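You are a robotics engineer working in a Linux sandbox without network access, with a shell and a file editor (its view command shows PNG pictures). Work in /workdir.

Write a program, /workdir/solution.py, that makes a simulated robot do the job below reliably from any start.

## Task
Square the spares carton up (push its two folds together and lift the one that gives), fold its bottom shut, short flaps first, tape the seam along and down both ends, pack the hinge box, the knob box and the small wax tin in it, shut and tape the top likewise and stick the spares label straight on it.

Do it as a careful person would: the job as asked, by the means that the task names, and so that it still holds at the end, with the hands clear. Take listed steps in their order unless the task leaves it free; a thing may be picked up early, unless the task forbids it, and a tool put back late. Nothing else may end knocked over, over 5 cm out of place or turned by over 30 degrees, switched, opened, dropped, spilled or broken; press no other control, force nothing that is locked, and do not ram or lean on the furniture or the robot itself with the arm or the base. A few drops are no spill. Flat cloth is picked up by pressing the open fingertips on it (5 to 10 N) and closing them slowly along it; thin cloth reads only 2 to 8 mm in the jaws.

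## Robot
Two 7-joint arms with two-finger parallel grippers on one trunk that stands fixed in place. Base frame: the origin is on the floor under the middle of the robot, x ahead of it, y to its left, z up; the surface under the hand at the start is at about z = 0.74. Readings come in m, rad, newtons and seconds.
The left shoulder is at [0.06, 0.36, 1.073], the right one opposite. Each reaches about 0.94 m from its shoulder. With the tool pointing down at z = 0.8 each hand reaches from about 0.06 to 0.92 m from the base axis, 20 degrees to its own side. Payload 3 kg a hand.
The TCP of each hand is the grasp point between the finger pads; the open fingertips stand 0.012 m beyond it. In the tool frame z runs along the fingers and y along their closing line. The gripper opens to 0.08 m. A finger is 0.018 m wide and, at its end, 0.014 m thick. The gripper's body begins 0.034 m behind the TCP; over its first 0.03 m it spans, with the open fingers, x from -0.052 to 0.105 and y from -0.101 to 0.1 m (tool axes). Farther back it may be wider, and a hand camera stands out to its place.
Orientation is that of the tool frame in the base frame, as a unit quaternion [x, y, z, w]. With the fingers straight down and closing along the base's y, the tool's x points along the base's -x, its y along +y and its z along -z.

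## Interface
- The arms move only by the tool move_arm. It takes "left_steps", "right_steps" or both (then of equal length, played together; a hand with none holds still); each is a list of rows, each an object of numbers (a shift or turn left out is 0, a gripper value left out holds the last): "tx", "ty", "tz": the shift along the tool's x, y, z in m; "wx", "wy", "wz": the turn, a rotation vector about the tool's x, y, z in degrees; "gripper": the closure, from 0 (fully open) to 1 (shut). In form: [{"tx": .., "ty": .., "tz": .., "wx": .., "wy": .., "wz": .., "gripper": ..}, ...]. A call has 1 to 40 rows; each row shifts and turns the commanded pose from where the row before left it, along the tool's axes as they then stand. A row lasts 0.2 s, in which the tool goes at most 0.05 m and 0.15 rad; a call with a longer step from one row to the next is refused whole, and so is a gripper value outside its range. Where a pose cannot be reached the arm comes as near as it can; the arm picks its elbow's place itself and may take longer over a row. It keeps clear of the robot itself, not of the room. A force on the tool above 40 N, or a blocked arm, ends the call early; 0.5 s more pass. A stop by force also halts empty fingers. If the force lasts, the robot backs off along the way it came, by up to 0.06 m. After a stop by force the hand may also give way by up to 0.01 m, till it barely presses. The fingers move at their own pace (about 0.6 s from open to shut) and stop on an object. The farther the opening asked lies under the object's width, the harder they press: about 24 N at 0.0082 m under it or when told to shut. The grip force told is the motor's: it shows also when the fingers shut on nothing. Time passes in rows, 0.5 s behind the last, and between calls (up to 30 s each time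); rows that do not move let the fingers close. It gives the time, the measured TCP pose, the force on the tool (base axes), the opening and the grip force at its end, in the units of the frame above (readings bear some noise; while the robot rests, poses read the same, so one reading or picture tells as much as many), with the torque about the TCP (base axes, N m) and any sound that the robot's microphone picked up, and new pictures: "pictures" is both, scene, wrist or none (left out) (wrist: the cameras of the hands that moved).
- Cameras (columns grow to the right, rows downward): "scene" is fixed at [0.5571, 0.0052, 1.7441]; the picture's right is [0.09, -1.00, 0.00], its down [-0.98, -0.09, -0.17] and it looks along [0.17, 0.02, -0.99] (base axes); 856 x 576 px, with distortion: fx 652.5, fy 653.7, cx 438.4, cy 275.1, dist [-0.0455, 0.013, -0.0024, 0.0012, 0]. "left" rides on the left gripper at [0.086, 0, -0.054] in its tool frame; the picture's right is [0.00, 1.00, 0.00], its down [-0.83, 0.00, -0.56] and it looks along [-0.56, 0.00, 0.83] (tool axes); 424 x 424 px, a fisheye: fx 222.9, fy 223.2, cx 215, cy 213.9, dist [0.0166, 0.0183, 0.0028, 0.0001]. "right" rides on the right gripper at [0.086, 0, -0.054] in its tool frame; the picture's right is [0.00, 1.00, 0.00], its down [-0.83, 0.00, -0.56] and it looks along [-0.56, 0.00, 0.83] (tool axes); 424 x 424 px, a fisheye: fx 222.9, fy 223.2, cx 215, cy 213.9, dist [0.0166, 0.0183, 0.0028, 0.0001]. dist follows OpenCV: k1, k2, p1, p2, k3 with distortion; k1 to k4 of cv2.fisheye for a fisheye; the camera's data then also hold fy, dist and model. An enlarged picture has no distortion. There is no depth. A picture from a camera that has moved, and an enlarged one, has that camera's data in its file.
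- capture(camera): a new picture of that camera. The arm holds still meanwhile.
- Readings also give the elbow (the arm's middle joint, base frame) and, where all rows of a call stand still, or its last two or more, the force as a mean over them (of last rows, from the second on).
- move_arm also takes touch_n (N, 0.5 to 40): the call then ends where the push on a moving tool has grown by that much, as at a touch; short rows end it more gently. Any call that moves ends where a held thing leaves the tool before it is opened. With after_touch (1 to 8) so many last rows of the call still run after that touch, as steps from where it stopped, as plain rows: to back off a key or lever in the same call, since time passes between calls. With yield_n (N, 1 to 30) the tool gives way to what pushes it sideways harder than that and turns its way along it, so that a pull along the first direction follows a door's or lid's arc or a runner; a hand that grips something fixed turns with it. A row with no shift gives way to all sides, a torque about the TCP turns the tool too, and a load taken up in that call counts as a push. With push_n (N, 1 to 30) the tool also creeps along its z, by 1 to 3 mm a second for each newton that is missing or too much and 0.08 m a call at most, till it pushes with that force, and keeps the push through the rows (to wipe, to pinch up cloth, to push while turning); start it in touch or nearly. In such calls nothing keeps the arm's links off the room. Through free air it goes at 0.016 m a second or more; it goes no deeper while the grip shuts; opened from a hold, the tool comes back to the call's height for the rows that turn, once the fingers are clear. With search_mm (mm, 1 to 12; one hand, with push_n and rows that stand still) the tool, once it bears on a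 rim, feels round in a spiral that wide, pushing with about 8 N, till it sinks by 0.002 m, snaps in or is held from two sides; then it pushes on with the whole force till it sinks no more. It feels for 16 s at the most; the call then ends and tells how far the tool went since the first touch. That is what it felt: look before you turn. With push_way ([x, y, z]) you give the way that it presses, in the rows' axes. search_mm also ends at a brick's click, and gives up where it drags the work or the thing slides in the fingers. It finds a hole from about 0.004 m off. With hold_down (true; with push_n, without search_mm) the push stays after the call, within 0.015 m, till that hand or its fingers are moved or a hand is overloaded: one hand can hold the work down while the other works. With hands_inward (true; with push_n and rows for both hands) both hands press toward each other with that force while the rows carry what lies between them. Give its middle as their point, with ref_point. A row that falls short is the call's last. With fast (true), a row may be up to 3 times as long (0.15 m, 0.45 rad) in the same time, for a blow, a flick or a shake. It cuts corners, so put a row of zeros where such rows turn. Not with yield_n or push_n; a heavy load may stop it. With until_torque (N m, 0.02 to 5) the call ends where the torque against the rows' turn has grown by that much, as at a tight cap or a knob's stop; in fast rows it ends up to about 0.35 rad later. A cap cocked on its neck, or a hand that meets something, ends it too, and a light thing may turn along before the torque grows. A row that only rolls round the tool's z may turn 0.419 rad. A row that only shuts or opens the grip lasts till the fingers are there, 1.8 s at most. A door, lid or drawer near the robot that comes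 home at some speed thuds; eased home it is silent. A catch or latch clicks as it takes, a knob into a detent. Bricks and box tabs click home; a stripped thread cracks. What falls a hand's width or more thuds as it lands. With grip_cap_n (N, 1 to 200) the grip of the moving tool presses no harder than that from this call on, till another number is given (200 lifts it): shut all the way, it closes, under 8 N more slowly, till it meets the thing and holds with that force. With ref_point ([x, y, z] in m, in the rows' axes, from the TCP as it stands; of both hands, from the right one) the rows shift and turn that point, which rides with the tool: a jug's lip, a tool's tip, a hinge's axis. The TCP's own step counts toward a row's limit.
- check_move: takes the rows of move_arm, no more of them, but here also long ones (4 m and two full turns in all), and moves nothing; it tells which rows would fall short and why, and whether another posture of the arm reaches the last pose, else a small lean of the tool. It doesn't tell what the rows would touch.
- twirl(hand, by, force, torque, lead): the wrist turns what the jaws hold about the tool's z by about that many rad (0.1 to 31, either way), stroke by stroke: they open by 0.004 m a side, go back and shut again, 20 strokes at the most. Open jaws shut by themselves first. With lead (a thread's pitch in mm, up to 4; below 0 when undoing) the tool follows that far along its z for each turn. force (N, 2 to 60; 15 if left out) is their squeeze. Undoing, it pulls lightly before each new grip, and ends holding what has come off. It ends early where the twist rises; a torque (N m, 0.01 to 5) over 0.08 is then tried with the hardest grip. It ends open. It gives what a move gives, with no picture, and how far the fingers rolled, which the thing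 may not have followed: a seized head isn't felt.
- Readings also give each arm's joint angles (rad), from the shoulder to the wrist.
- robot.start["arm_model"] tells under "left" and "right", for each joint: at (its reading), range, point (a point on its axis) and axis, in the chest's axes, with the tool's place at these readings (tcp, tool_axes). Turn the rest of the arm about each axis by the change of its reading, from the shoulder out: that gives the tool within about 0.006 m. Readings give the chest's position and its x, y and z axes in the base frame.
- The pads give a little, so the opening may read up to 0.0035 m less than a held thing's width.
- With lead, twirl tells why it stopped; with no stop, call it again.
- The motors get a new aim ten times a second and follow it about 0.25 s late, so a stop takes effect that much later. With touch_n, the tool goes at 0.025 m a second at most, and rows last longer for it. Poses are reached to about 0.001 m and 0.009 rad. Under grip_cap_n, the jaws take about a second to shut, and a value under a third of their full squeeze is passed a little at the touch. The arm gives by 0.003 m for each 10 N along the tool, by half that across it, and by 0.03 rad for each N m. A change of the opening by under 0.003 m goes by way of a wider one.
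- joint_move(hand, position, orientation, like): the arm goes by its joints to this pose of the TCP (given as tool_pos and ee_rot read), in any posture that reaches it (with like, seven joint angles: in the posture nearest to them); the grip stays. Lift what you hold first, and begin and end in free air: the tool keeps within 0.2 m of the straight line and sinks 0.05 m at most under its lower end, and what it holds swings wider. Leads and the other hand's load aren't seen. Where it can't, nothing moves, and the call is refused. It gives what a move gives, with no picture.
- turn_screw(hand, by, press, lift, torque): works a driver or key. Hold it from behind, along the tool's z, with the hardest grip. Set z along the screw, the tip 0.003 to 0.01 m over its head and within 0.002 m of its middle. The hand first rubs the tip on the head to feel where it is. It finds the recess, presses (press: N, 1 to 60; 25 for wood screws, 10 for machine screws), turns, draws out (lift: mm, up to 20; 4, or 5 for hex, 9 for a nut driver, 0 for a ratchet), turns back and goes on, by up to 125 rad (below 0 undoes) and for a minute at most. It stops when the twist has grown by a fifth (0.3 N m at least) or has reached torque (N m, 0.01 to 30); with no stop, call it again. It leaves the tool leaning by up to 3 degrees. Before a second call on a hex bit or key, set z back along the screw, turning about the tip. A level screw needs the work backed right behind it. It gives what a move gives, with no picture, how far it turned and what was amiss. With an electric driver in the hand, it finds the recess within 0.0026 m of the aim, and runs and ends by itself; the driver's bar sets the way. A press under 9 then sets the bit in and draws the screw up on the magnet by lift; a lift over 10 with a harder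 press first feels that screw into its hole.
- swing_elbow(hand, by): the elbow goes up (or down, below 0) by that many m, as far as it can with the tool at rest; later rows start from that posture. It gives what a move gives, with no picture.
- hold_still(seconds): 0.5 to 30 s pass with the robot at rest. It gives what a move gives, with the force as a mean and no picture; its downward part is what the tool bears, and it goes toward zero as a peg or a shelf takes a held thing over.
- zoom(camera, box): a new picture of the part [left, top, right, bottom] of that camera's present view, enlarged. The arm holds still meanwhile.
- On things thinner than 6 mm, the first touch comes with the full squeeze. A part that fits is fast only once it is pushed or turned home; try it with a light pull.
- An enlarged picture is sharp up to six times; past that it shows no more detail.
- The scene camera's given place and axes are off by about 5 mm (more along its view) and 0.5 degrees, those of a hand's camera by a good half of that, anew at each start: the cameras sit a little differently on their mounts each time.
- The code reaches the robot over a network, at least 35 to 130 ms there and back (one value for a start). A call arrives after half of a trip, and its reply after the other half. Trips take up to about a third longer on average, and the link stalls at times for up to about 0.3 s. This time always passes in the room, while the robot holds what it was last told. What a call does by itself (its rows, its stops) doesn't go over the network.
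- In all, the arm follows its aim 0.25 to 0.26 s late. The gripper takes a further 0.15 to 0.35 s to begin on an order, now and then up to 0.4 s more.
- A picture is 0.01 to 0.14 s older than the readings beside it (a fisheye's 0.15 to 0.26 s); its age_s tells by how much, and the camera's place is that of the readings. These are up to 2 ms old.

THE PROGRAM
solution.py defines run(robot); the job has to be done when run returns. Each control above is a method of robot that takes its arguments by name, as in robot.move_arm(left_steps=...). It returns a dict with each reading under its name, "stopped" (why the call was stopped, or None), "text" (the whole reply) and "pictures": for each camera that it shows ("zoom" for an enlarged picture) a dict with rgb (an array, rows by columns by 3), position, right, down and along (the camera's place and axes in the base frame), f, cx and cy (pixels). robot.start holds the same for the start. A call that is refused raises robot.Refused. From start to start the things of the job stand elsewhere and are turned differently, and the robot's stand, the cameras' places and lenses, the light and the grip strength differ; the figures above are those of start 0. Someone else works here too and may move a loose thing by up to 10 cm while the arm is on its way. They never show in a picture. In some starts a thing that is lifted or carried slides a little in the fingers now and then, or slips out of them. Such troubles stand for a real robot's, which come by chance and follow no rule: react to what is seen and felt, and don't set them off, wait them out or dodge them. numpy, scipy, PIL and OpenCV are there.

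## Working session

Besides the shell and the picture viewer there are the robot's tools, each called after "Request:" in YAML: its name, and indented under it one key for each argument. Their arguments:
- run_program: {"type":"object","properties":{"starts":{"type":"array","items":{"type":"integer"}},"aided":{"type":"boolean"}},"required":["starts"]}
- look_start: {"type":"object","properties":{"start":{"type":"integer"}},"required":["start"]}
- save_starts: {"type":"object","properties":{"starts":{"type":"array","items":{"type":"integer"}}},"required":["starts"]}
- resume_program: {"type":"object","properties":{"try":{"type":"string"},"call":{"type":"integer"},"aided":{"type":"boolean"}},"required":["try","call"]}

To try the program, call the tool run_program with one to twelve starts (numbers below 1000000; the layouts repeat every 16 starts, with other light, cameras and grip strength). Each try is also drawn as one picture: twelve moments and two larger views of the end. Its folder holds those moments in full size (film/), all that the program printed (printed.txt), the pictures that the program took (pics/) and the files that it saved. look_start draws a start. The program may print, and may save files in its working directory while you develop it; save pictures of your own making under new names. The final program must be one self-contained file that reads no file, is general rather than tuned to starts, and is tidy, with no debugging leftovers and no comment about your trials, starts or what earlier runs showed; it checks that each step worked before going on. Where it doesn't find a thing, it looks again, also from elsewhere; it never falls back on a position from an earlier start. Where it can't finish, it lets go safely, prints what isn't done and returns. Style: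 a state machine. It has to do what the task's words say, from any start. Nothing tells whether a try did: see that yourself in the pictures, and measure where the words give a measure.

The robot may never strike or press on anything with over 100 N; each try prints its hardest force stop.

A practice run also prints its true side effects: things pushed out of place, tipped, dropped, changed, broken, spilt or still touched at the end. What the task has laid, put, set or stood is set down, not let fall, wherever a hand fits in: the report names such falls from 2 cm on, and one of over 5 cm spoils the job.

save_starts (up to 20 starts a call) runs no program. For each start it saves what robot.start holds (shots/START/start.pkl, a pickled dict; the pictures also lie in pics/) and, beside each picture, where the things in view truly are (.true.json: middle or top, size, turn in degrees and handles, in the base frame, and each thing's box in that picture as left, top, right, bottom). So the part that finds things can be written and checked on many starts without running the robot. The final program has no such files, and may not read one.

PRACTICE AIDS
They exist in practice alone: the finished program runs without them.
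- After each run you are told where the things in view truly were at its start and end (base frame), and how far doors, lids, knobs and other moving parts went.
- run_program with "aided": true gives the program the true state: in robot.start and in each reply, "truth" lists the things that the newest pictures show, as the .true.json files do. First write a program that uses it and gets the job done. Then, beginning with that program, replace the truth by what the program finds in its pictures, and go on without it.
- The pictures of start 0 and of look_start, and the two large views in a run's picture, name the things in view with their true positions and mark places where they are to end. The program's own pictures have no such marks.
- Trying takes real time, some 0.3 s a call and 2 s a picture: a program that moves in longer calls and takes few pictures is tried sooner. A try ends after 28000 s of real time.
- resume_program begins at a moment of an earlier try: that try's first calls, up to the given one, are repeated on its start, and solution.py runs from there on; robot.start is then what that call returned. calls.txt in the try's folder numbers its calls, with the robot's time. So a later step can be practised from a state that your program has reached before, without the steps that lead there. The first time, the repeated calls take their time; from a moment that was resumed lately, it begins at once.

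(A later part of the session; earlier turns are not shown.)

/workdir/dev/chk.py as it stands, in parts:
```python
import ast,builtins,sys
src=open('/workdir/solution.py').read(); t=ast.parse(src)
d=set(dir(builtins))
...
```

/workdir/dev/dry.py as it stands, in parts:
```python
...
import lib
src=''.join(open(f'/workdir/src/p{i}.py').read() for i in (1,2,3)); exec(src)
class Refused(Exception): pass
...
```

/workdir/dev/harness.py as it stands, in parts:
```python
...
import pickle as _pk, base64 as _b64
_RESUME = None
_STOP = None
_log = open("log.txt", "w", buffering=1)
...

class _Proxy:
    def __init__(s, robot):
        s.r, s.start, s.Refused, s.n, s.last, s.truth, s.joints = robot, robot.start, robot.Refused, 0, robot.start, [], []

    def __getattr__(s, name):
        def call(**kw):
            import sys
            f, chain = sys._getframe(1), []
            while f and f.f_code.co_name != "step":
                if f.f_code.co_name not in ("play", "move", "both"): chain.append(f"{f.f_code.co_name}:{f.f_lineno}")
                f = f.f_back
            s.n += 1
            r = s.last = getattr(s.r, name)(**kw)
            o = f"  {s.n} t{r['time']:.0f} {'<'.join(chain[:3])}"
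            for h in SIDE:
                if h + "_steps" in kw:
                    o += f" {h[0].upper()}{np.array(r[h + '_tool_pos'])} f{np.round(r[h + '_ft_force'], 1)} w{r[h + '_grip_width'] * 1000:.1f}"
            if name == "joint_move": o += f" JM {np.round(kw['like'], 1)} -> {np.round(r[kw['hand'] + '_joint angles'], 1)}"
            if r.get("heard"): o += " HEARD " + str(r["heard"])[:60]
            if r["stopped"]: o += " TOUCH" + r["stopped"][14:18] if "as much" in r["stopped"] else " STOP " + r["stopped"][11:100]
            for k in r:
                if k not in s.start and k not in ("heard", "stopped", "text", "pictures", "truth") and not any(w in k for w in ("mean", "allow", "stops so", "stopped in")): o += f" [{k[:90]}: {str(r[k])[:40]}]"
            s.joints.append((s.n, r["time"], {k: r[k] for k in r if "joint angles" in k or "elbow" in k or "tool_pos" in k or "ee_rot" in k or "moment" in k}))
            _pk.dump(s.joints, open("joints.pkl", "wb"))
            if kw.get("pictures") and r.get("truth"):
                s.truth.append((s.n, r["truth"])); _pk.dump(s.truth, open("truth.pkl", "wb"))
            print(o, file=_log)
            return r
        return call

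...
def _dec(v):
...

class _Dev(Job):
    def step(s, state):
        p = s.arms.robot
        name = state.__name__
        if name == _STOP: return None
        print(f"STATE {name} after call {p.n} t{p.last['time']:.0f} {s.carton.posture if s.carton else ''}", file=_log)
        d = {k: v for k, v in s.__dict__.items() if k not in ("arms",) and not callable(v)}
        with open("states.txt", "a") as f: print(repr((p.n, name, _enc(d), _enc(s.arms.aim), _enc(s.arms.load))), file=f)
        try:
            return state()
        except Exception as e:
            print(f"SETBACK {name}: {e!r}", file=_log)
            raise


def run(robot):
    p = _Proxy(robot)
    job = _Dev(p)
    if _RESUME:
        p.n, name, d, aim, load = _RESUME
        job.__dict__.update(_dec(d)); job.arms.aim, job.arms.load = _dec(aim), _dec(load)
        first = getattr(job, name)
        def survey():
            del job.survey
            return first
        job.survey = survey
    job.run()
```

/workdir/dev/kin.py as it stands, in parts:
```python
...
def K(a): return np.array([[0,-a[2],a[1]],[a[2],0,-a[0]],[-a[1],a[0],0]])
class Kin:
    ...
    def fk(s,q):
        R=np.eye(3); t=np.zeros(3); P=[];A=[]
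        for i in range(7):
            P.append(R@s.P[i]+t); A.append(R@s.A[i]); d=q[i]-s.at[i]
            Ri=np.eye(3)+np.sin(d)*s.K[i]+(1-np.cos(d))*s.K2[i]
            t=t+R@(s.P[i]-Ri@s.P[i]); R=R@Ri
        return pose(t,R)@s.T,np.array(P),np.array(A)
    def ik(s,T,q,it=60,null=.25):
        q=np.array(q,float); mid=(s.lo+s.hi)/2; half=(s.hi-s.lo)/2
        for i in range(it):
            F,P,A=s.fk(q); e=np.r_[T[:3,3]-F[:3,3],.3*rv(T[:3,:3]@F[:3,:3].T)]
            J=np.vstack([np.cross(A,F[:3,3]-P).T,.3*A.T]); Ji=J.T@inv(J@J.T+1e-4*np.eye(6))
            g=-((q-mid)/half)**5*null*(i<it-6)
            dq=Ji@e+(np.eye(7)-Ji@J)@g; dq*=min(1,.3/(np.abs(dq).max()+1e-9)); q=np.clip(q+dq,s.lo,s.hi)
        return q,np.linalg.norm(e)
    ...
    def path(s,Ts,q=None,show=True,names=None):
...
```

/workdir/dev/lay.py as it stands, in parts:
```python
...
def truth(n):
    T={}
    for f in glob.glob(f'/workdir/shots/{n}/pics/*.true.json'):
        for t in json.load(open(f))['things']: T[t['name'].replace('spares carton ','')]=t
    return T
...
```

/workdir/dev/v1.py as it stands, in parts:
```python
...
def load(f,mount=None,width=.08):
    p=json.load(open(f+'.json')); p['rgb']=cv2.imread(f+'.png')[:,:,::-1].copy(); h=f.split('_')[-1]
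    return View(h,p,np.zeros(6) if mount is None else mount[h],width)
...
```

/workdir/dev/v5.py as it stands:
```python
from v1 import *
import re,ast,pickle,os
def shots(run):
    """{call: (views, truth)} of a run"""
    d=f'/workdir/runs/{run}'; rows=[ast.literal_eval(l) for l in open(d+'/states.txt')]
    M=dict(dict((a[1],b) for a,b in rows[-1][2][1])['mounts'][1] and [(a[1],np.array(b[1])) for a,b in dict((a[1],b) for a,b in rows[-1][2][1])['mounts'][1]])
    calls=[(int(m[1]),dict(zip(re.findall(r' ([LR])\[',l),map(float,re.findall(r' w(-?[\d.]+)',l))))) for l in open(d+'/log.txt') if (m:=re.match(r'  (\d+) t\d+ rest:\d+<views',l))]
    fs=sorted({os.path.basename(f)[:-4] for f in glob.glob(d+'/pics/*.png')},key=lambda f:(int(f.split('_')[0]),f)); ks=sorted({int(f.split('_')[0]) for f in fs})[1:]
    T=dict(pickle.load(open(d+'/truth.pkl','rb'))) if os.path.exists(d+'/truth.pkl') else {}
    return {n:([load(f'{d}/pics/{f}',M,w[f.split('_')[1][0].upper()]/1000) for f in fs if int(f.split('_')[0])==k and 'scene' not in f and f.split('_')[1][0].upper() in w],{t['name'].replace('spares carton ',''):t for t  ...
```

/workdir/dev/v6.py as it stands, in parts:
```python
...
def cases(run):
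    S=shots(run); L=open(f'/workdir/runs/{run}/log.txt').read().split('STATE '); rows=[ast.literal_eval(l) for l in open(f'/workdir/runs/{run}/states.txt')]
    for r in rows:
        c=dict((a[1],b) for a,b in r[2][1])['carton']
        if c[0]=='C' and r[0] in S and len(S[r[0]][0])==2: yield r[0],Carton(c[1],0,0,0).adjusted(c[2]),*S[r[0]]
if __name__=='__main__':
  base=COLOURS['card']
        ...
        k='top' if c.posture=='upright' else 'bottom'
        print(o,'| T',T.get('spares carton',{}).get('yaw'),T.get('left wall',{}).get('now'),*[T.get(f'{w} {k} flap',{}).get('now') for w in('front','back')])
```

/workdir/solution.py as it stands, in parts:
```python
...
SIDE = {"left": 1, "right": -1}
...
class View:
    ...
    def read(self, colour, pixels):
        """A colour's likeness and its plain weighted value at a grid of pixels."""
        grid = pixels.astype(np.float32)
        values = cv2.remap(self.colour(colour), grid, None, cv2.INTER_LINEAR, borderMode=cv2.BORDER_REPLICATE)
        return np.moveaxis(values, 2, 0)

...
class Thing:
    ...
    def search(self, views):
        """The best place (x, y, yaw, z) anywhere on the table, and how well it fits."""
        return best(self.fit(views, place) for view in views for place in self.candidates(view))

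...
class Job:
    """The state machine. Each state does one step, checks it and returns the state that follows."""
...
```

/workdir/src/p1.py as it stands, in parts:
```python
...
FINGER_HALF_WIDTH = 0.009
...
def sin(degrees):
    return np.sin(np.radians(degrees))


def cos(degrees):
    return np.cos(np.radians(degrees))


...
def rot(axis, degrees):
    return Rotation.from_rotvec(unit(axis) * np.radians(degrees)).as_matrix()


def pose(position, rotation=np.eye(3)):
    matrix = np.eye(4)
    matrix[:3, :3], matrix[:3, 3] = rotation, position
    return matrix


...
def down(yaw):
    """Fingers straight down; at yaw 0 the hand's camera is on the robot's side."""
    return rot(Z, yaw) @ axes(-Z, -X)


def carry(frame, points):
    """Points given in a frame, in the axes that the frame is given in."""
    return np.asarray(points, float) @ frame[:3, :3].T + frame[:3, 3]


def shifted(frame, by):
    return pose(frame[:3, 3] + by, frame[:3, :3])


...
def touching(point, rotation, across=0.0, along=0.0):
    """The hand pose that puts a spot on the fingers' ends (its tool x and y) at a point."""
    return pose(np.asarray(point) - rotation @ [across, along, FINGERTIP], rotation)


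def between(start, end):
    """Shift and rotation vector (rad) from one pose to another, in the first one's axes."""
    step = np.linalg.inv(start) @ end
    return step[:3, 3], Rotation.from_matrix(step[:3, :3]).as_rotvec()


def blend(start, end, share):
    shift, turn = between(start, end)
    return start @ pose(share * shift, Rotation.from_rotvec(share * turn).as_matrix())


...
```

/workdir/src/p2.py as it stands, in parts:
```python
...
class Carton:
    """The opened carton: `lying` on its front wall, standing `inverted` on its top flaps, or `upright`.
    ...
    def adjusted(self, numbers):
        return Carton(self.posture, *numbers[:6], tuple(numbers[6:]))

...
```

View /workdir/runs/036_start219/film.png

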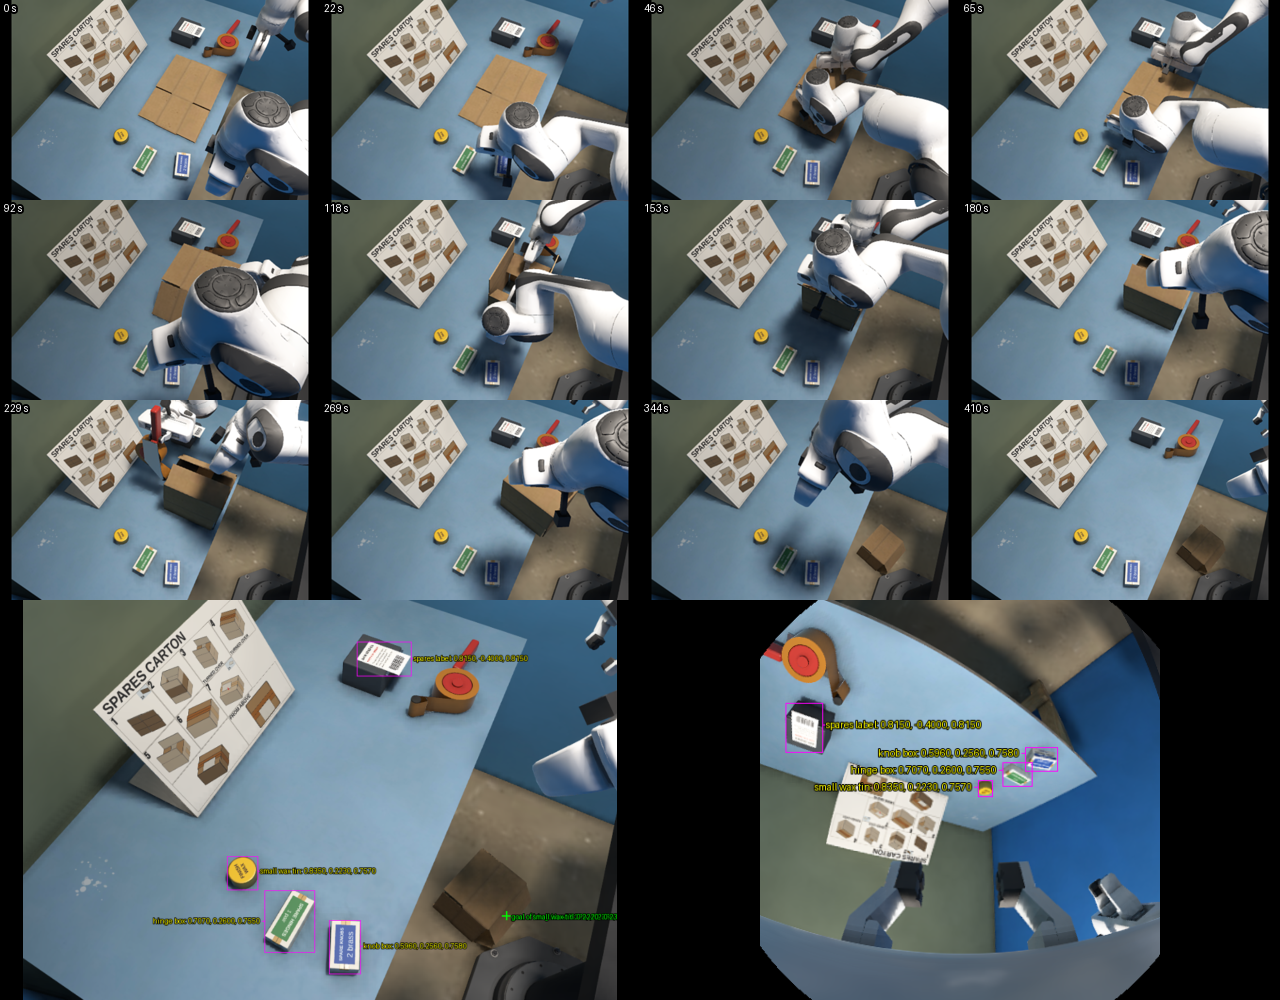

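View /workdir/runs/036_start219/film/08_229s.png

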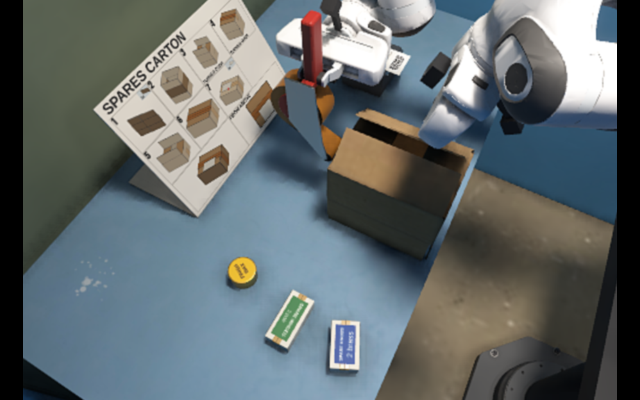

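```bash
cd /workdir; cat > dev/b.py <<'E'
# b.py [final | RUN:CALL[:state] ...] [stop=STATE,..] [peek=STATE,..] [extra=file] : build solution.py
import sys,glob,subprocess,ast,re
a=[x for x in sys.argv[1:] if '=' not in x]; o=dict(x.split('=') for x in sys.argv[1:] if '=' in x)
s=''.join(open(f'/workdir/src/p{i}.py').read()+('\n' if i<3 else '') for i in (1,2,3))
if a[:1]!=['final']:
    h=open('/workdir/dev/harness.py').read(); R=[]
    for spec in a:
        run,call,*st=spec.split(':')
        rows=[ast.literal_eval(l) for l in open(f'/workdir/runs/{run}/states.txt')]
        r=list([r for r in rows if r[0]==int(call)][-1])
        if st: r[1]=st[0]
        t=float(re.search(rf'after call {call} t(\d+)',open(f'/workdir/runs/{run}/log.txt').read())[1])
        R.append((t,tuple(r))); print('resume',run,r[:2],t)
    h=h.replace('_RESUMES = []','_RESUMES = '+repr(R))
    for k in ('stop','peek'):
        if k in o: h=h.replace(f'_{k.upper()} = ()',f'_{k.upper()} = {o[k].split(",")!r}')
    if 'extra' in o: h+=open('/workdir/dev/'+o['extra']).read()
    s+=h
open('/workdir/solution.py','w').write(s); subprocess.run(['python3','/workdir/dev/chk.py'])
E
python3 - <<'E'
h=open('/workdir/dev/harness.py').read()
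h=h.replace("_RESUME = None\n_STOP = None","_RESUMES = []\n_STOP = ()\n_PEEK = ()")
h=h.replace("            s.n += 1\n","            s.n += 1\n            peek = name == 'move_arm' and s.state in _PEEK and 'pictures' not in kw\n            if peek: kw['pictures'] = 'scene'\n")
h=h.replace("            print(o, file=_log)\n","            print(o, file=_log)\n            if peek: print('    T ' + _brief(r.get('truth') or []), file=_log)\n")
h=h.replace("class _Proxy:\n","""def _brief(ts):
    T = {t["name"].replace("spares carton ", ""): t for t in ts}
    o = ""
    if "inside" in T: o += f"in{np.array(T['inside']['top'])} y{T['inside']['yaw']:.0f}"
    for k, t in T.items():
        if "now" in t and (abs(t["now"]) > 3.5 or "wall" in k) and k not in ("back wall", "right wall"): o += f" {''.join(w[0] for w in k.split())}{t['now']:.0f}"
    for k in _WATCH:
        if k in T: o += f" {k[-4:]}{np.array(T[k]['centre'])} y{T[k]['yaw']:.0f} t{T[k]['tilt']}"
    return o


_WATCH = []


class _Proxy:
    state = None

""")
h=h.replace("        if name == _STOP: return None\n","        if name in _STOP and s.begun: return None\n        s.begun = name != 'survey' or s.begun\n        p.state = name\n")
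h=h.replace("class _Dev(Job):\n","class _Dev(Job):\n    begun = False\n\n")
h=h.replace('if k not in ("arms",) and','if k not in ("arms", "begun") and')
h=h.replace("    if _RESUME:\n        p.n, name, d, aim, load = _RESUME\n","""    if _RESUMES:
        def far(e):
            aim = _dec(e[1][3])
            return sum(np.linalg.norm(aim[h][:3, 3] - robot.start[h + "_tool_pos"]) for h in SIDE) + 0.001 * abs(e[0] - robot.start["time"])
        p.n, name, d, aim, load = min(_RESUMES, key=far)[1]
""")
open('/workdir/dev/harness.py','w').write(h)
E
cat > dev/x1.py <<'E'

_WATCH = ["red tape gun"]
Job.TRIES = 1
Job.let_go = lambda s: None
E
python3 dev/b.py 036_start200:79 036_start219:77 stop=tape_seam,turn_over peek=fold_long_flaps,tape_seam extra=x1.py; cat dev/chk.py
```

```text
resume 036_start200 [79, 'fold_long_flaps'] 192.0
resume 036_start219 [77, 'tape_seam'] 181.0
import ast,builtins,sys
src=open('/workdir/solution.py').read(); t=ast.parse(src)
d=set(dir(builtins))
for n in ast.walk(t):
    if isinstance(n,ast.Name) and not isinstance(n.ctx,ast.Load): d.add(n.id)
    elif isinstance(n,(ast.FunctionDef,ast.ClassDef)): d.add(n.name)
    elif isinstance(n,ast.arg): d.add(n.arg)
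    elif isinstance(n,ast.alias): d.add((n.asname or n.name).split('.')[0])
    elif isinstance(n,ast.ExceptHandler) and n.name: d.add(n.name)
bad={(n.id,n.lineno) for n in ast.walk(t) if isinstance(n,ast.Name) and n.id not in d}
if bad: print('UNDEFINED',bad)
```

Request:
resume_program:
  try: "036_start200"
  call: 79
  aided: true

```text
start 200: the program ran to its end; ended at 226 s after 15 calls; force stops 1, the hardest at 40 N; side effects: none; picture: runs/037_start200/film.png
truly, at the start (base frame, m): spares carton middle [0.732, -0.072, 0.742], turned -94.0 degrees; hinge box middle [0.777, 0.135, 0.755], turned 109.0 degrees; spares carton inside top [0.688, -0.069, 0.823], turned -94.0 degrees; knob box middle [0.681, 0.134, 0.758], turned 74.0 degrees; small wax tin middle [0.581, 0.279, 0.757], turned 45.0 degrees; spares label middle [0.874, -0.389, 0.815], turned -94.0 degrees; spares carton back bottom flap middle [0.629, -0.225, 0.751], turned to 0.0 degrees (shut 90.0, open 0.0); spares carton back wall middle [0.72, -0.231, 0.751], turned to 178.0 degrees (shut 90.0, open 0.0); red tape gun middle [0.707, -0.57, 0.769], turned 98.0 degrees; spares carton back top flap middle [0.812, -0.238, 0.751], turned to 0.0 degrees (shut 90.0, open 0.0); spares carton front bottom flap middle [0.641, -0.065, 0.742], turned to 0.0 degrees (shut 90.0, open 0.0); label feeder middle [0.9, -0.391, 0.777], turned -94.0 degrees; spares carton left bottom flap middle [0.647, -0.035, 0.748], turned to 0.0 degrees (shut 90.0, open 0.0); spares carton left wall middle [0.734, -0.042, 0.748], turned to 2.0 degrees (shut 90.0, open 0.0); spares carton front top flap middle [0.823, -0.079, 0.742], turned to 0.0 degrees (shut 90.0, open 0.0); spares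 carton left top flap middle [0.822, -0.048, 0.748], turned to 0.0 degrees (shut 90.0, open 0.0)
truly, at the end (base frame, m): spares carton middle [0.657, -0.08, 0.871], turned -144.0 degrees; hinge box middle [0.818, 0.381, 0.755], turned 127.0 degrees; spares carton inside top [0.705, -0.146, 0.916], turned -144.0 degrees; knob box middle [0.721, 0.282, 0.758], turned 87.0 degrees; small wax tin middle [0.581, 0.279, 0.757], turned 45.0 degrees; spares label middle [0.874, -0.389, 0.815], turned -94.0 degrees; spares carton right bottom flap middle [0.627, -0.208, 0.949], turned to 41.2 degrees (shut 90.0, open 0.0); spares carton front bottom flap middle [0.645, -0.064, 0.957], turned to -28.9 degrees (shut 90.0, open 0.0); spares carton right wall middle [0.603, -0.22, 0.871], turned to 79.9 degrees (shut 90.0, open 0.0); spares carton back bottom flap middle [0.735, -0.233, 0.962], turned to -12.2 degrees (shut 90.0, open 0.0); spares carton left bottom flap middle [0.764, -0.097, 0.953], turned to 31.9 degrees (shut 90.0, open 0.0); spares carton back wall middle [0.73, -0.227, 0.871], turned to 100.1 degrees (shut 90.0, open 0.0); spares carton right top flap middle [0.604, -0.219, 0.784], turned to 0.4 degrees (shut 90.0, open 0.0); spares carton left wall middle [0.784, -0.087, 0.871], turned to 79.9 degrees (shut 90.0, open 0.0); spares carton front top flap middle [0.654, -0.077, 0.78], turned to -6.4 degrees (shut 90.0, open 0.0)
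truly, parts that move: spares carton back bottom flap turns from 90 (shut) to 0 (open) degrees: 0 at the start, -29 to 0 on the way, -12.2 at the end; spares carton back wall turns from 90 (shut) to 0 (open) degrees: 178 at the start, 45 to 178 on the way, 100.1 at the end; spares carton back top flap turns from 90 (shut) to 0 (open) degrees: 0 at the start, -0.2 to 2.3 on the way, 0.4 at the end; spares carton front bottom flap turns from 90 (shut) to 0 (open) degrees: 0 at the start, -59.6 to 0.1 on the way, -28.9 at the end; spares carton left bottom flap turns from 90 (shut) to 0 (open) degrees: 0 at the start, 0 to 72.4 on the way, 31.9 at the end; spares carton left wall turns from 90 (shut) to 0 (open) degrees: 2 at the start, 2 to 135 on the way, 79.9 at the end; spares carton front top flap turns from 90 (shut) to 0 (open) degrees: 0 at the start, -20.7 to 4.1 on the way, -6.4 at the end; spares carton left top flap turns from 90 (shut) to 0 (open) degrees: 0 at the start, -2 to 0 on the way, -1.1 at the end
fold_long_flaps: the carton is not as it should be
Not done: fold the bottom shut, tape the bottom, pack the carton, fold the top shut, tape the top, stick the label on.
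```

Request:
resume_program:
  try: "036_start219"
  call: 77
  aided: true

```text
start 219: the program ran to its end; ended at 189 s after 5 calls; force stops 3, the hardest at 48 N; side effects: sp carton back bottom is still touched; sp carton front bottom is still touched; picture: runs/038_start219/film.png
truly, at the start (base frame, m): spares carton middle [0.7, 0.0, 0.742], turned -90.0 degrees; hinge box middle [0.707, 0.26, 0.755], turned 89.0 degrees; spares carton inside top [0.655, 0.0, 0.823], turned -90.0 degrees; knob box middle [0.576, 0.214, 0.758], turned -70.0 degrees; small wax tin middle [0.835, 0.223, 0.757], turned -30.0 degrees; spares label middle [0.815, -0.4, 0.815], turned -90.0 degrees; spares carton back bottom flap middle [0.609, -0.16, 0.751], turned to 0.0 degrees (shut 90.0, open 0.0); spares carton back wall middle [0.7, -0.16, 0.751], turned to 178.0 degrees (shut 90.0, open 0.0); red tape gun middle [0.635, -0.466, 0.769], turned 82.0 degrees; spares carton left bottom flap middle [0.613, 0.03, 0.748], turned to 0.0 degrees (shut 90.0, open 0.0); spares carton front bottom flap middle [0.609, 0.0, 0.742], turned to 0.0 degrees (shut 90.0, open 0.0); spares carton back top flap middle [0.791, -0.16, 0.751], turned to 0.0 degrees (shut 90.0, open 0.0); spares carton left wall middle [0.7, 0.03, 0.748], turned to 2.0 degrees (shut 90.0, open 0.0); label feeder middle [0.841, -0.4, 0.777], turned -90.0 degrees; spares carton front top flap middle [0.791, 0.0, 0.742], turned to 0.0 degrees (shut 90.0, open 0.0); spares carton left top flap middle [0.787, 0.03, 0.748], turned to 0.0 degrees (shut 90.0, open 0.0)
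truly, at the end (base frame, m): spares carton middle [0.629, -0.133, 0.871], turned 1.0 degrees; hinge box middle [0.707, 0.26, 0.755], turned 89.0 degrees; spares carton inside top [0.628, -0.052, 0.916], turned 1.0 degrees; knob box middle [0.596, 0.256, 0.758], turned -65.0 degrees; small wax tin middle [0.835, 0.223, 0.757], turned -30.0 degrees; spares label middle [0.815, -0.4, 0.815], turned -90.0 degrees; spares carton front bottom flap middle [0.629, -0.124, 0.962], turned to 13.2 degrees (shut 90.0, open 0.0); spares carton left bottom flap middle [0.558, -0.054, 0.923], turned to 83.9 degrees (shut 90.0, open 0.0); spares carton back bottom flap middle [0.629, 0.028, 0.963], turned to 3.8 degrees (shut 90.0, open 0.0); spares carton right bottom flap middle [0.702, -0.049, 0.93], turned to 73.6 degrees (shut 90.0, open 0.0); spares carton back wall middle [0.629, 0.03, 0.871], turned to 91.3 degrees (shut 90.0, open 0.0); spares carton left wall middle [0.517, -0.054, 0.871], turned to 88.7 degrees (shut 90.0, open 0.0); spares carton right wall middle [0.741, -0.049, 0.871], turned to 88.7 degrees (shut 90.0, open 0.0); spares carton front top flap middle [0.629, -0.132, 0.78], turned to 1.9 degrees (shut 90.0, open 0.0); spares carton left top flap middle [0.517, -0.054, 0.784], turned to -1.2 degrees (shut 90.0, open 0.0); spares carton back top flap middle [0.629, 0.031, 0.78], turned to -0.6 degrees (shut 90.0, open 0.0)
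truly, parts that move: spares carton back bottom flap turns from 90 (shut) to 0 (open) degrees: 0 at the start, -61.2 to 14.7 on the way, 3.8 at the end; spares carton back wall turns from 90 (shut) to 0 (open) degrees: 178 at the start, 45 to 178 on the way, 91.3 at the end; spares carton left bottom flap turns from 90 (shut) to 0 (open) degrees: 0 at the start, 0 to 126.1 on the way, 83.9 at the end; spares carton front bottom flap turns from 90 (shut) to 0 (open) degrees: 0 at the start, -10.2 to 35.5 on the way, 13.2 at the end; spares carton back top flap turns from 90 (shut) to 0 (open) degrees: 0 at the start, -0.8 to 4.4 on the way, -0.6 at the end; spares carton left wall turns from 90 (shut) to 0 (open) degrees: 2 at the start, 2 to 135 on the way, 88.7 at the end; spares carton front top flap turns from 90 (shut) to 0 (open) degrees: 0 at the start, -1.3 to 5.1 on the way, 1.9 at the end; spares carton left top flap turns from 90 (shut) to 0 (open) degrees: 0 at the start, -2.1 to 0 on the way, -1.2 at the end
tape_seam: the arm stopped in row 5 (left hand): the force on the tool passed its limit at 40 N (the readings are from after the stop); the commanded pose is now the measured one
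Not done: tape the bottom, pack the carton, fold the top shut, tape the top, stick the label on.
```

```bash
cd /workdir/dev; cat > v7.py <<'E'
from v6 import *
def parts(T,c):
    k='top' if c.posture=='upright' else 'bottom'; out={}
    F=c.frame; Fi=np.linalg.inv(F)
    for w in('front','back'):
        t=T.get(f'{w} {k} flap')
        if t:
            p=carry(Fi,t['pivot']); s=np.sign(p[1]); out['F' if s<0 else 'B']=(t['now'],p[1],p[1]-s*.08*sin(t['now']),p[0])
    for w in('left','right'):
        t=T.get(f'{w} {k} flap')
        if t: p=carry(Fi,t['pivot']); out['N' if p[0]<0 else 'X']=(t['now'],p[0])
    return out
if __name__=='__main__':
  for run in sys.argv[2:]:
    rows={r[0]:r[1] for r in map(ast.literal_eval,open(f'/workdir/runs/{run}/states.txt'))}
    T=dict(pickle.load(open(f'/workdir/runs/{run}/truth.pkl','rb')))
    for r in map(ast.literal_eval,open(f'/workdir/runs/{run}/states.txt')):
        if r[1]!=sys.argv[1]: continue
        c=dict((a[1],b) for a,b in r[2][1])['carton']; c=Carton(c[1],0,0,0).adjusted(c[2])
        n=max(k for k in T if k<=r[0]); t={t['name'].replace('spares carton ',''):t for t in T[n]}; P=parts(t,c)
        o=f'{run[-3:]}:{r[0]} {c.posture[:3]} shear {c.shear:.1f}/{t.get("left wall",{}).get("now")} yaw {c.yaw:.1f}/{t.get("inside",{}).get("yaw")}'
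        if 'F' in P: o+=f' front {c.front:.1f}/{P["F"][0]} hinge {1000*(P["F"][1]+.08175):.1f} edge {1000*(P["F"][2]+.08175-.08*sin(c.front)):.1f}'
        if 'B' in P: o+=f' back {c.back:.1f}/{P["B"][0]} hinge {1000*(P["B"][1]-.08175):.1f}'
        for k,e,s in(('N',c.ends[0],-1),('X',c.ends[1],1)):
            if k in P: o+=f' {k} {e:.0f}/{P[k][0]:.0f} {1000*(P[k][1]-s*.11175):.1f}'
        print(o)
E
python3 v7.py fold_long_flaps $(cd ../runs; ls -d 036*); echo; python3 v7.py tape_seam $(cd ../runs; ls -d 036*)
```

```text
200:79 inv shear 86.3/86.6 yaw -0.1/0.0 front -9.2/-2.1 hinge -3.2 edge 6.6 back -26.7/-30.4 hinge -2.7 N 57/66 0.4 X 67/64 0.9
200:98 inv shear 87.0/87.5 yaw -1.7/-1.0 front -6.3/0.4 hinge -3.3 edge 6.0 back -26.4/-30.4 hinge -3.5 N 55/66 0.7 X 68/65 0.3
200:240 upr shear 89.6/89.6 yaw -0.1/180.0 front -3.9/-0.1 hinge -0.3 edge 5.0 back -25.7/-28.6 hinge 0.2 N 66/66 -0.2 X 67/65 0.3
205:89 inv shear 86.0/86.2 yaw -0.2/0.0 front -6.7/-2.8 hinge -2.1 edge 3.4 back -27.5/-29.2 hinge -1.6 N 60/65 -0.1 X 66/65 0.4
208:101 inv shear 86.3/86.4 yaw -0.1/0.0 front -8.5/-2.5 hinge -1.9 edge 6.4 back -26.5/-29.2 hinge -1.4 N 59/66 0.9 X 68/65 1.4
208:129 inv shear 88.5/88.5 yaw -0.4/0.0 front -2.6/2.8 hinge -1.0 edge 6.6 back -29.5/-32.1 hinge -1.4 N 58/66 1.4 X 69/65 1.9
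208:270 upr shear 90.1/None yaw -0.4/179.0 front 0.0/0.1 hinge -1.2 edge -1.1 back -25.7/-28.9 hinge -0.7 N 67/65 0.4 X 68/66 0.9
209:102 inv shear 86.5/86.5 yaw -1.5/-1.0 front -2.7/-2.2 hinge -3.4 edge -2.7 back -26.6/-28.4 hinge -3.6 N 59/65 -0.0 X 68/66 -0.5
209:129 inv shear 85.9/86.5 yaw -1.5/-2.0 front -2.1/-2.2 hinge -1.3 edge -1.4 back -29.8/-31.1 hinge -1.5 N 63/65 -0.3 X 68/66 0.3
213:99 inv shear 86.5/86.6 yaw -0.2/0.0 front -5.5/-2.4 hinge -2.1 edge 2.2 back -28.0/-29.9 hinge -1.6 N 62/68 -0.8 X 68/64 -0.3
213:242 upr shear 90.2/89.7 yaw -0.4/180.0 front -1.0/-0.2 hinge -1.8 edge -0.6 back -25.7/-28.3 hinge -2.3 N 67/66 -1.1 X 68/64 -0.6
219:66 inv shear 85.8/86.2 yaw -0.0/0.0 front -5.7/-2.7 hinge -0.2 edge 4.0 back -28.5/-29.2 hinge -0.7 N 62/65 1.1 X 67/65 0.6

200:110 inv shear 91.1/89.7 yaw -2.8/-2.0 front 42.2/42.9 hinge 2.7 edge 3.4 back 40.9/43.1 hinge 2.2 N 87/87 1.3 X 87/87 0.8
200:251 upr shear 89.5/89.6 yaw 0.2/180.0 front 42.2/44.1 hinge -0.6 edge 1.3 back 42.3/43.6 hinge -0.1 N 87/87 0.9 X 88/87 0.4
205:101 inv shear 89.2/88.9 yaw -1.0/-1.0 front 42.5/44.7 hinge -3.2 edge -1.0 back 42.5/42.9 hinge -2.6 N 87/88 0.9 X 87/88 1.4
208:141 inv shear 90.1/89.5 yaw -0.8/0.0 front 40.7/43.1 hinge -0.7 edge 1.8 back 43.0/43.4 hinge -0.2 N 87/87 1.9 X 87/87 2.4
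208:282 upr shear 89.7/89.7 yaw -0.5/179.0 front 42.3/43.9 hinge 0.7 edge 2.3 back 42.4/43.2 hinge 1.2 N 87/87 0.8 X 88/87 1.3
213:111 inv shear 90.6/89.7 yaw -1.1/-1.0 front 42.0/43.1 hinge -1.5 edge -0.4 back 42.3/42.9 hinge -2.0 N 88/87 0.7 X 87/87 0.2
213:254 upr shear 90.3/89.7 yaw -0.7/180.0 front 42.6/43.6 hinge -1.3 edge -0.3 back 42.9/43.9 hinge -0.8 N 87/87 0.2 X 87/87 -0.3
213:274 upr shear 90.3/89.8 yaw -0.5/180.0 front 53.6/52.6 hinge -1.2 edge -2.0 back 54.4/52.6 hinge -0.6 N 90/88 -0.4 X 83/88 -0.9
219:77 inv shear 89.5/89.3 yaw 0.0/0.0 front 42.1/43.3 hinge 0.1 edge 1.3 back 42.1/43.2 hinge -0.5 N 87/87 1.9 X 87/87 1.4
219:117 inv shear 90.0/89.5 yaw -16.4/-16.0 front 52.7/51.2 hinge -0.4 edge -1.7 back 52.6/52.5 hinge -0.3 N 83/88 1.0 X 83/88 1.3
```

```bash
cd /workdir/dev; cat > el.py <<'E'
# el.py RUN hand from to | el.py RUN : elbow extremes per state
import sys,pickle,ast,numpy as np
np.set_printoptions(precision=2,suppress=True,linewidth=170)
J=pickle.load(open(f'/workdir/runs/{sys.argv[1]}/joints.pkl','rb'))
if len(sys.argv)>2:
    h=sys.argv[2]
    for n,t,d in J:
        if int(sys.argv[3])<=n<=int(sys.argv[4]): print(n,np.array(d[h+'_tool_pos']),'q',np.array(d[h+'_joint angles']),'el',np.array(d[h+'_elbow']))
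else:
    R=[r[:2] for r in map(ast.literal_eval,open(f'/workdir/runs/{sys.argv[1]}/states.txt'))]+[(9999,'')]
    for (a,nm),(b,_) in zip(R,R[1:]):
        D=[d for n,t,d in J if a<n<=b]
        if D: print(f"{nm[:9]} {max(d['left_elbow'][1] for d in D):.2f}/{-min(d['right_elbow'][1] for d in D):.2f}",end='; ')
    print()
E
for r in 200 205 208 213; do python3 el.py 036_start$r; done; python3 el.py 036_start200 left 264 274;  python3 el.py 036_start205 left 180 187; grep -h "hardest" ../runs/036_start208/log.txt | head -1 | cut -c1-330;  grep -h "hardest" ../runs/036_start200/log.txt | head -1 | cut -c1-330
```

```text
survey 0.35/0.36; clear_spa 0.35/0.35; clear_spa 0.37/0.35; place_fla 0.29/0.35; square_up 0.35/0.43; stand_up 0.37/0.43; fold_shor 0.35/0.35; turn_leng 0.36/0.35; spread_ba 0.36/0.35; fold_long 0.33/0.33; take_stoc 0.35/0.37; spread_ba 0.35/0.37; fold_long 0.35/0.37; tape_seam 0.46/0.43; turn_over 0.36/0.40; spread_ba 0.35/0.37; pack 0.36/0.38; pack 0.36/0.38; pack 0.36/0.37; turn_cros 0.36/0.40; fold_shor 0.35/0.38; turn_leng 0.36/0.38; fold_long 0.34/0.35; tape_seam 0.49/0.46; take_stoc 0.49/0.45; take_stoc 0.50/0.44; take_stoc 0.49/0.44; take_stoc 0.50/0.44; 
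survey 0.35/0.35; clear_spa 0.35/0.36; clear_spa 0.36/0.36; clear_spa 0.37/0.36; place_fla 0.28/0.32; square_up 0.36/0.43; stand_up 0.37/0.43; fold_shor 0.35/0.36; turn_leng 0.36/0.36; spread_ba 0.35/0.36; fold_long 0.35/0.36; tape_seam 0.45/0.41; turn_over 0.37/0.42; spread_ba 0.34/0.37; pack 0.34/0.37; pack 0.35/0.37; take_stoc 0.36/0.37; pack 0.36/0.37; take_stoc 0.39/0.37; pack 0.36/0.37; take_stoc 0.37/0.37; pack 0.36/0.37; 
survey 0.35/0.35; clear_spa 0.38/0.34; clear_spa 0.38/0.34; clear_spa 0.36/0.34; clear_spa 0.44/0.35; place_fla 0.33/0.28; square_up 0.38/0.40; stand_up 0.38/0.35; fold_shor 0.37/0.34; turn_leng 0.37/0.35; spread_ba 0.35/0.35; fold_long 0.38/0.30; take_stoc 0.35/0.40; turn_leng 0.37/0.37; spread_ba 0.34/0.36; fold_long 0.36/0.36; tape_seam 0.50/0.36; turn_over 0.40/0.37; spread_ba 0.34/0.35; pack 0.38/0.35; pack 0.39/0.35; pack 0.41/0.36; turn_cros 0.36/0.35; fold_shor 0.36/0.35; turn_leng 0.36/0.35; fold_long 0.39/0.35; tape_seam 0.56/0.36; fetch_lab 0.38/0.35; stick_lab 0.38/0.15; press_lab 0.38/0.44; 
survey 0.35/0.35; clear_spa 0.36/0.35; clear_spa 0.35/0.35; clear_spa 0.39/0.35; clear_spa 0.37/0.35; place_fla 0.31/0.30; square_up 0.39/0.41; stand_up 0.37/0.39; fold_shor 0.37/0.34; turn_leng 0.37/0.36; spread_ba 0.37/0.35; fold_long 0.36/0.36; tape_seam 0.48/0.38; turn_over 0.38/0.41; spread_ba 0.34/0.35; pack 0.36/0.36; pack 0.38/0.35; pack 0.37/0.35; turn_cros 0.37/0.36; fold_shor 0.37/0.36; turn_leng 0.37/0.35; fold_long 0.37/0.35; tape_seam 0.29/0.37; take_stoc 0.36/0.36; tape_seam 0.53/0.36; fetch_lab 0.37/0.35; stick_lab 0.38/0.27; press_lab 0.38/0.36; 
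264 [ 0.61 -0.05  0.86] q [ 0.54  0.6   0.11  1.86 -0.62  0.47  1.16] el [0.27 0.22 1.29]
265 [ 0.61 -0.05  0.86] q [ 0.54  0.6   0.11  1.86 -0.62  0.47  1.16] el [0.27 0.22 1.29]
266 [ 0.61 -0.05  0.86] q [ 0.54  0.6   0.11  1.86 -0.62  0.46  1.16] el [0.27 0.22 1.29]
267 [ 0.61 -0.05  0.86] q [ 0.54  0.6   0.11  1.86 -0.62  0.46  1.16] el [0.27 0.22 1.29]
268 [ 0.61 -0.05  0.86] q [ 0.54  0.6   0.11  1.86 -0.62  0.46  1.16] el [0.27 0.22 1.29]
269 [ 0.61 -0.05  0.86] q [ 0.54  0.6   0.11  1.86 -0.62  0.46  1.16] el [0.27 0.22 1.29]
270 [ 0.61 -0.05  0.86] q [ 0.54  0.6   0.11  1.86 -0.62  0.46  1.16] el [0.27 0.22 1.29]
271 [ 0.61 -0.05  0.86] q [ 0.54  0.6   0.11  1.86 -0.62  0.46  1.16] el [0.27 0.22 1.29]
272 [0.6  0.04 0.91] q [-0.73  1.    1.18  2.13 -0.68  0.34 -0.71] el [0.32 0.49 1.22]
273 [0.6  0.03 0.92] q [-0.73  1.    1.2   2.14 -0.68  0.36 -0.71] el [0.32 0.49 1.22]
274 [0.6  0.03 0.92] q [-0.73  1.    1.2   2.14 -0.67  0.36 -0.71] el [0.32 0.49 1.22]
180 [0.82 0.35 0.89] q [ 0.1   0.89 -0.15  1.2   0.13  1.06 -1.57] el [0.35 0.34 1.21]
181 [0.82 0.36 0.8 ] q [ 0.1   1.04 -0.15  1.15  0.16  0.96 -1.58] el [0.37 0.34 1.17]
182 [0.82 0.36 0.77] q [ 0.1   1.11 -0.14  1.11  0.16  0.92 -1.58] el [0.38 0.34 1.14]
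183 [0.82 0.36 0.77] q [ 0.1   1.11 -0.14  1.11  0.16  0.93 -1.58] el [0.38 0.34 1.14]
184 [0.82 0.35 0.83] q [ 0.1   0.99 -0.14  1.17  0.14  0.99 -1.57] el [0.37 0.34 1.18]
185 [ 0.66 -0.06  0.94] q [ 0.7   0.63 -0.08  1.54 -0.07  0.83 -0.93] el [0.26 0.2  1.28]
186 [ 0.66 -0.07  0.79] q [ 0.7   0.9  -0.08  1.51 -0.06  0.56 -0.93] el [0.3  0.17 1.2 ]
187 [ 0.66 -0.07  1.07] q [ 0.67  0.52 -0.05  1.4  -0.08  1.06 -0.96] el [0.24 0.22 1.31]
  225 t538 pack:1224 L[0.654 0.026 0.782] f[ 0.3 -1.7 -0.9] w47.6 TOUCH 6 ( [the left forearm leant on something, up to 47 N: ] [hardest press of base, trunk or arm so far: 44 N]
  195 t493 pack:1224 L[ 0.661 -0.048  0.782] f[ 0.8 -0.4 -0.5] w47.8 TOUCH 7 ( [the left forearm leant on something, up to 35 N: ] [hardest press of base, trunk or arm so far: 34 N]
```

```bash
cd /workdir/dev; grep -h "leant" ../runs/036_start2{00,08,13}/log.txt | grep -v "let_go\|views" | cut -c1-60; cat dry.py | head -46; cat > k6.py <<'E'
import sys; sys.path.insert(0,'/workdir/dev')
from kin import Kin
exec(''.join(open(f'/workdir/src/p{i}.py').read() for i in (1,2,3)))
np.set_printoptions(precision=2,suppress=True,linewidth=170)
KL,KR=Kin('left'),Kin('right')
def follow(K,q,Ts):
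    prev=K.fk(q)[0]; ey=0; j6=9
    for T in Ts:
        s,t=between(prev,T); n=int(max(np.linalg.norm(s)/.01,np.linalg.norm(t)/.03))+1
        for j in range(n):
            q,e=K.ik(blend(prev,T,(j+1)/n),q,3,null=0); ey=max(ey,abs(K.fk(q)[1][3][1])); j6=min(j6,abs(q[5]))
        prev=T
    return q,ey,j6
def upright(K,T,q):
    q=np.array(q)
    for i in range(12):
        q[0]+=q[2]*np.cos(q[1])*.7; q[2]*=.3; q,e=K.ik(T,q,10,null=0)
    return q
if __name__=='__main__':
  for cy,post in ((-.047,'upright'),(-.047,'inverted'),(.04,'upright'),(.09,'upright')):
    c=Carton(post,.64,cy,0)
    astride=lambda h:c.frame @ touching([-0.035, 0, c.top + h], rot(Y, -20) @ down(0), across=FINGER_HALF_WIDTH)
    beside=lambda h,l=42:c.frame @ touching([0, 0.06, c.top + h], rot(X, -l) @ down(-90), across=FINGER_HALF_WIDTH)
    q0=upright(KL,astride(0),[.54,.6,.11,1.86,-.62,.46,1.16]); print(cy,post,q0)
    up=shifted(astride(0),[-.01,0,.05]); tail=[shifted(beside(.05),[-.04,.03,0]),beside(.02),beside(0)]
    for nm,mid in (('now',[]),('vert',[pose(up[:3,3]+[0,.04,0],down(-45))]),('vert2',[pose(up[:3,3]+[0,.02,0],down(0)),pose(up[:3,3]+[0,.05,0],down(-90))]),('back',[pose(up[:3,3]+[0,.04,0],rot(Y,15)@down(-45))])):
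        q,ey,j6=follow(KL,q0,[up,*mid,*tail]); print('  ',nm,q,'ey %.2f j6 %.2f'%(ey,j6))
    print('   up',upright(KL,beside(0),q))
E
python3 k6.py
```

```text
  195 t493 pack:1224 L[ 0.661 -0.048  0.782] f[ 0.8 -0.4 -0.
  272 t684 tape_seam:1170 L[0.599 0.035 0.909] f[ 0.2 -1.1 -
  279 t703 grip:227<release:824<set_down:831 R[ 0.729 -0.602
  225 t538 pack:1224 L[0.654 0.026 0.782] f[ 0.3 -1.7 -0.9] 
  226 t539 grip:227<release:824<pack:1227 L[0.654 0.028 0.78
  227 t542 push_to_end:1241<pack:1230 L[0.613 0.03  0.812] f
  196 t482 pack:1224 L[ 0.662 -0.004  0.784] f[-1.1  0.6 -1.
# kinematic dry run with ideal perception
import sys,pickle
from kin import Kin
from lay import layout
import lib
src=''.join(open(f'/workdir/src/p{i}.py').read() for i in (1,2,3)); exec(src)
class Refused(Exception): pass
class Fake:
    Refused=Refused
    def __init__(s,n):
        st=pickle.load(open(f'/workdir/shots/{n}/start.pkl','rb')); s.start=st; s.k={h:Kin(h,st) for h in SIDE}; s.q={h:s.k[h].at for h in SIDE}
        s.T={h:pose(st[h+'_tool_pos'],Rotation.from_quat(st[h+'_ee_rot']).as_matrix()) for h in SIDE}; s.w=dict(left=.08,right=.08); s.t=0; s.state=''; s.worst={}; s.job=None; s.expect=.003
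    def move_arm(s,**kw):
        for h in SIDE:
            rows=kw.get(h+'_steps',[]); assert len(rows)<=40
            for r in rows:
                t=np.array([r.get(k,0) for k in('tx','ty','tz')]); w=np.radians([r.get(k,0) for k in('wx','wy','wz')]); assert np.linalg.norm(t)<=.05 and np.linalg.norm(w)<=.15,(t,w)
                s.T[h]=s.T[h]@pose(t,Rotation.from_rotvec(w).as_matrix())
                if 'gripper' in r: s.w[h]=max(.08*(1-r['gripper']),s.expect if len(rows)==1 else 0)
                if np.linalg.norm(t)+np.linalg.norm(w)>0:
                    s.q[h],e=s.k[h].ik(s.T[h],s.q[h],7,.1)
                    if e>.004 and abs(s.q[h][0])>1.5: s.q[h],e=s.k[h].ik(s.T[h],np.r_[s.k[h].at[:3],s.q[h][3:]],40,.1)
                    m=s.k[h].margin(s.q[h]); key=(s.state,h)
                    if e>.004 and e>s.worst.get(key,(0,))[0]: s.worst[key]=(round(e,3),int(m.argmin()+1),round(m.min(),2),s.T[h][:3,3].round(2).tolist(),round(heading(-s.T[h][:3,0])))
        s.t+=.2*max(len(kw.get(h+'_steps',[])) for h in SIDE)+.6
        r={'stopped':None,'heard':'rip snap','chest position':s.start['chest position'],'pictures':{}}
        for h in SIDE: r.update({h+'_joint angles':[0]*7,h+'_tool_pos':s.T[h][:3,3],h+'_ee_rot':Rotation.from_matrix(s.T[h][:3,:3]).as_quat(),h+'_ft_force':[0,10*SIDE[h]*(s.state=='square_up'),0],h+'_grip_width':s.w[h]})
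        return r
def dry(n):
    L=layout(n); R=Fake(n); pl=lambda T: np.array([T[0,3],T[1,3],heading(T[:3,0]),TABLE])
    truth={FLAT:pl(L['carton']),GUN:pl(L['gun']),LABEL:pl(L['label']),HINGES:pl(L['hinge']),KNOBS:pl(L['knob']),TIN:pl(L['tin'])}
    Thing.search=lambda s,v: (truth[s],1); Thing.fit=lambda s,v,p,**k: (np.array(p),0 if s is LABEL and R.w['right']<.01 else 1); Carton.fit=lambda s,v:(s,1)
    globals()['fit']=lambda v,c,m,g,*a,**k:(np.array(g),1); log=[]
    class J(Job):
        def views(s,width=None,**w): s.arms.move(**w,width=width); s.arms.rest(*w); return []
        def step(s,st): R.state=st.__name__+('2' if s.carton and s.carton.posture=='upright' else ''); return st()
        def pick_up(s,h,t,g,w):
            R.expect=w; super().pick_up(h,t,g,w); R.expect=.003; G=s.held[h][1]
            if t is not GUN and 'clear' in R.state: log.append(f'{h[0]}:{t.name[:4]} lean{np.degrees(np.arccos(min(1,-G[2,2]))):.0f}')
        def set_down(s,h,p):
            if 'clear' in R.state: log.append(f'->({p[0]:.2f},{p[1]:.2f}) room{s.room_at(s.held[h][0],p)*1000:.0f}')
            super().set_down(h,p)
        def pull_nearer(s,i): p=s.places[i]; super().pull_nearer(i); log.append(f'pull {i.name[:4]} {(s.places[i]-p)[:2].round(2)} room{s.room_at(i,s.places[i])*1000:.0f}')
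    j=J(R); j.run(); print(n,'ys %.2f t %.0f'%(j.station_y,R.t),' '.join(log))
    for k,v in R.worst.items(): print('     ',k,*v)
for n in map(int,sys.argv[1:]): dry(n)
-0.047 upright [ 0.64  0.59  0.    1.87 -0.5   0.44  1.08]
   now [-0.59  1.18  1.11  1.9  -0.61  0.44 -0.97] ey 0.51 j6 0.06
   vert [-0.41  0.92  0.93  1.94  0.06  0.36 -1.42] ey 0.44 j6 0.35
   vert2 [-0.37  0.88  0.89  1.93  0.19  0.37 -1.51] ey 0.43 j6 0.37
   back [-0.37  0.88  0.89  1.93  0.18  0.37 -1.5 ] ey 0.43 j6 0.37
   up [ 0.44  0.61  0.    1.84  1.17  0.71 -2.07]
-0.047 inverted [ 0.66  0.45  0.    1.88 -0.4   0.56  0.97]
   now [-0.43  0.72  0.97  1.95  0.25  0.48 -1.46] ey 0.42 j6 0.21
   vert [-0.09  0.53  0.59  1.91  0.73  0.6  -1.76] ey 0.34 j6 0.58
   vert2 [-0.09  0.53  0.59  1.91  0.73  0.6  -1.76] ey 0.34 j6 0.58
   back [-0.08  0.53  0.58  1.91  0.74  0.6  -1.76] ey 0.34 j6 0.58
   up [ 0.43  0.46  0.    1.88  1.06  0.77 -1.92]
0.04 upright [ 0.51  0.48  0.    2.08 -0.56  0.32  1.03]
   now [-0.81  1.17  1.15  2.01 -0.59  0.5  -1.09] ey 0.56 j6 0.04
   vert [-0.55  0.8   0.91  2.03  0.29  0.44 -1.68] ey 0.46 j6 0.33
   vert2 [-0.49  0.76  0.86  2.03  0.41  0.45 -1.76] ey 0.44 j6 0.33
   back [-0.49  0.76  0.86  2.03  0.4   0.45 -1.76] ey 0.44 j6 0.33
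   up [ 0.3   0.54  0.    1.95  1.14  0.78 -2.17]
0.09 upright [ 0.43  0.43  0.    2.17 -0.59  0.26  0.98]
   now [-0.92  1.16  1.17  2.05 -0.56  0.54 -1.17] ey 0.59 j6 0.03
   vert [-0.59  0.72  0.86  2.06  0.43  0.51 -1.84] ey 0.45 j6 0.27
   vert2 [-0.53  0.69  0.8   2.05  0.52  0.53 -1.9 ] ey 0.44 j6 0.27
   back [-0.54  0.69  0.81  2.05  0.51  0.53 -1.89] ey 0.44 j6 0.27
   up [ 0.21  0.51  0.    1.99  1.1   0.82 -2.22]
```

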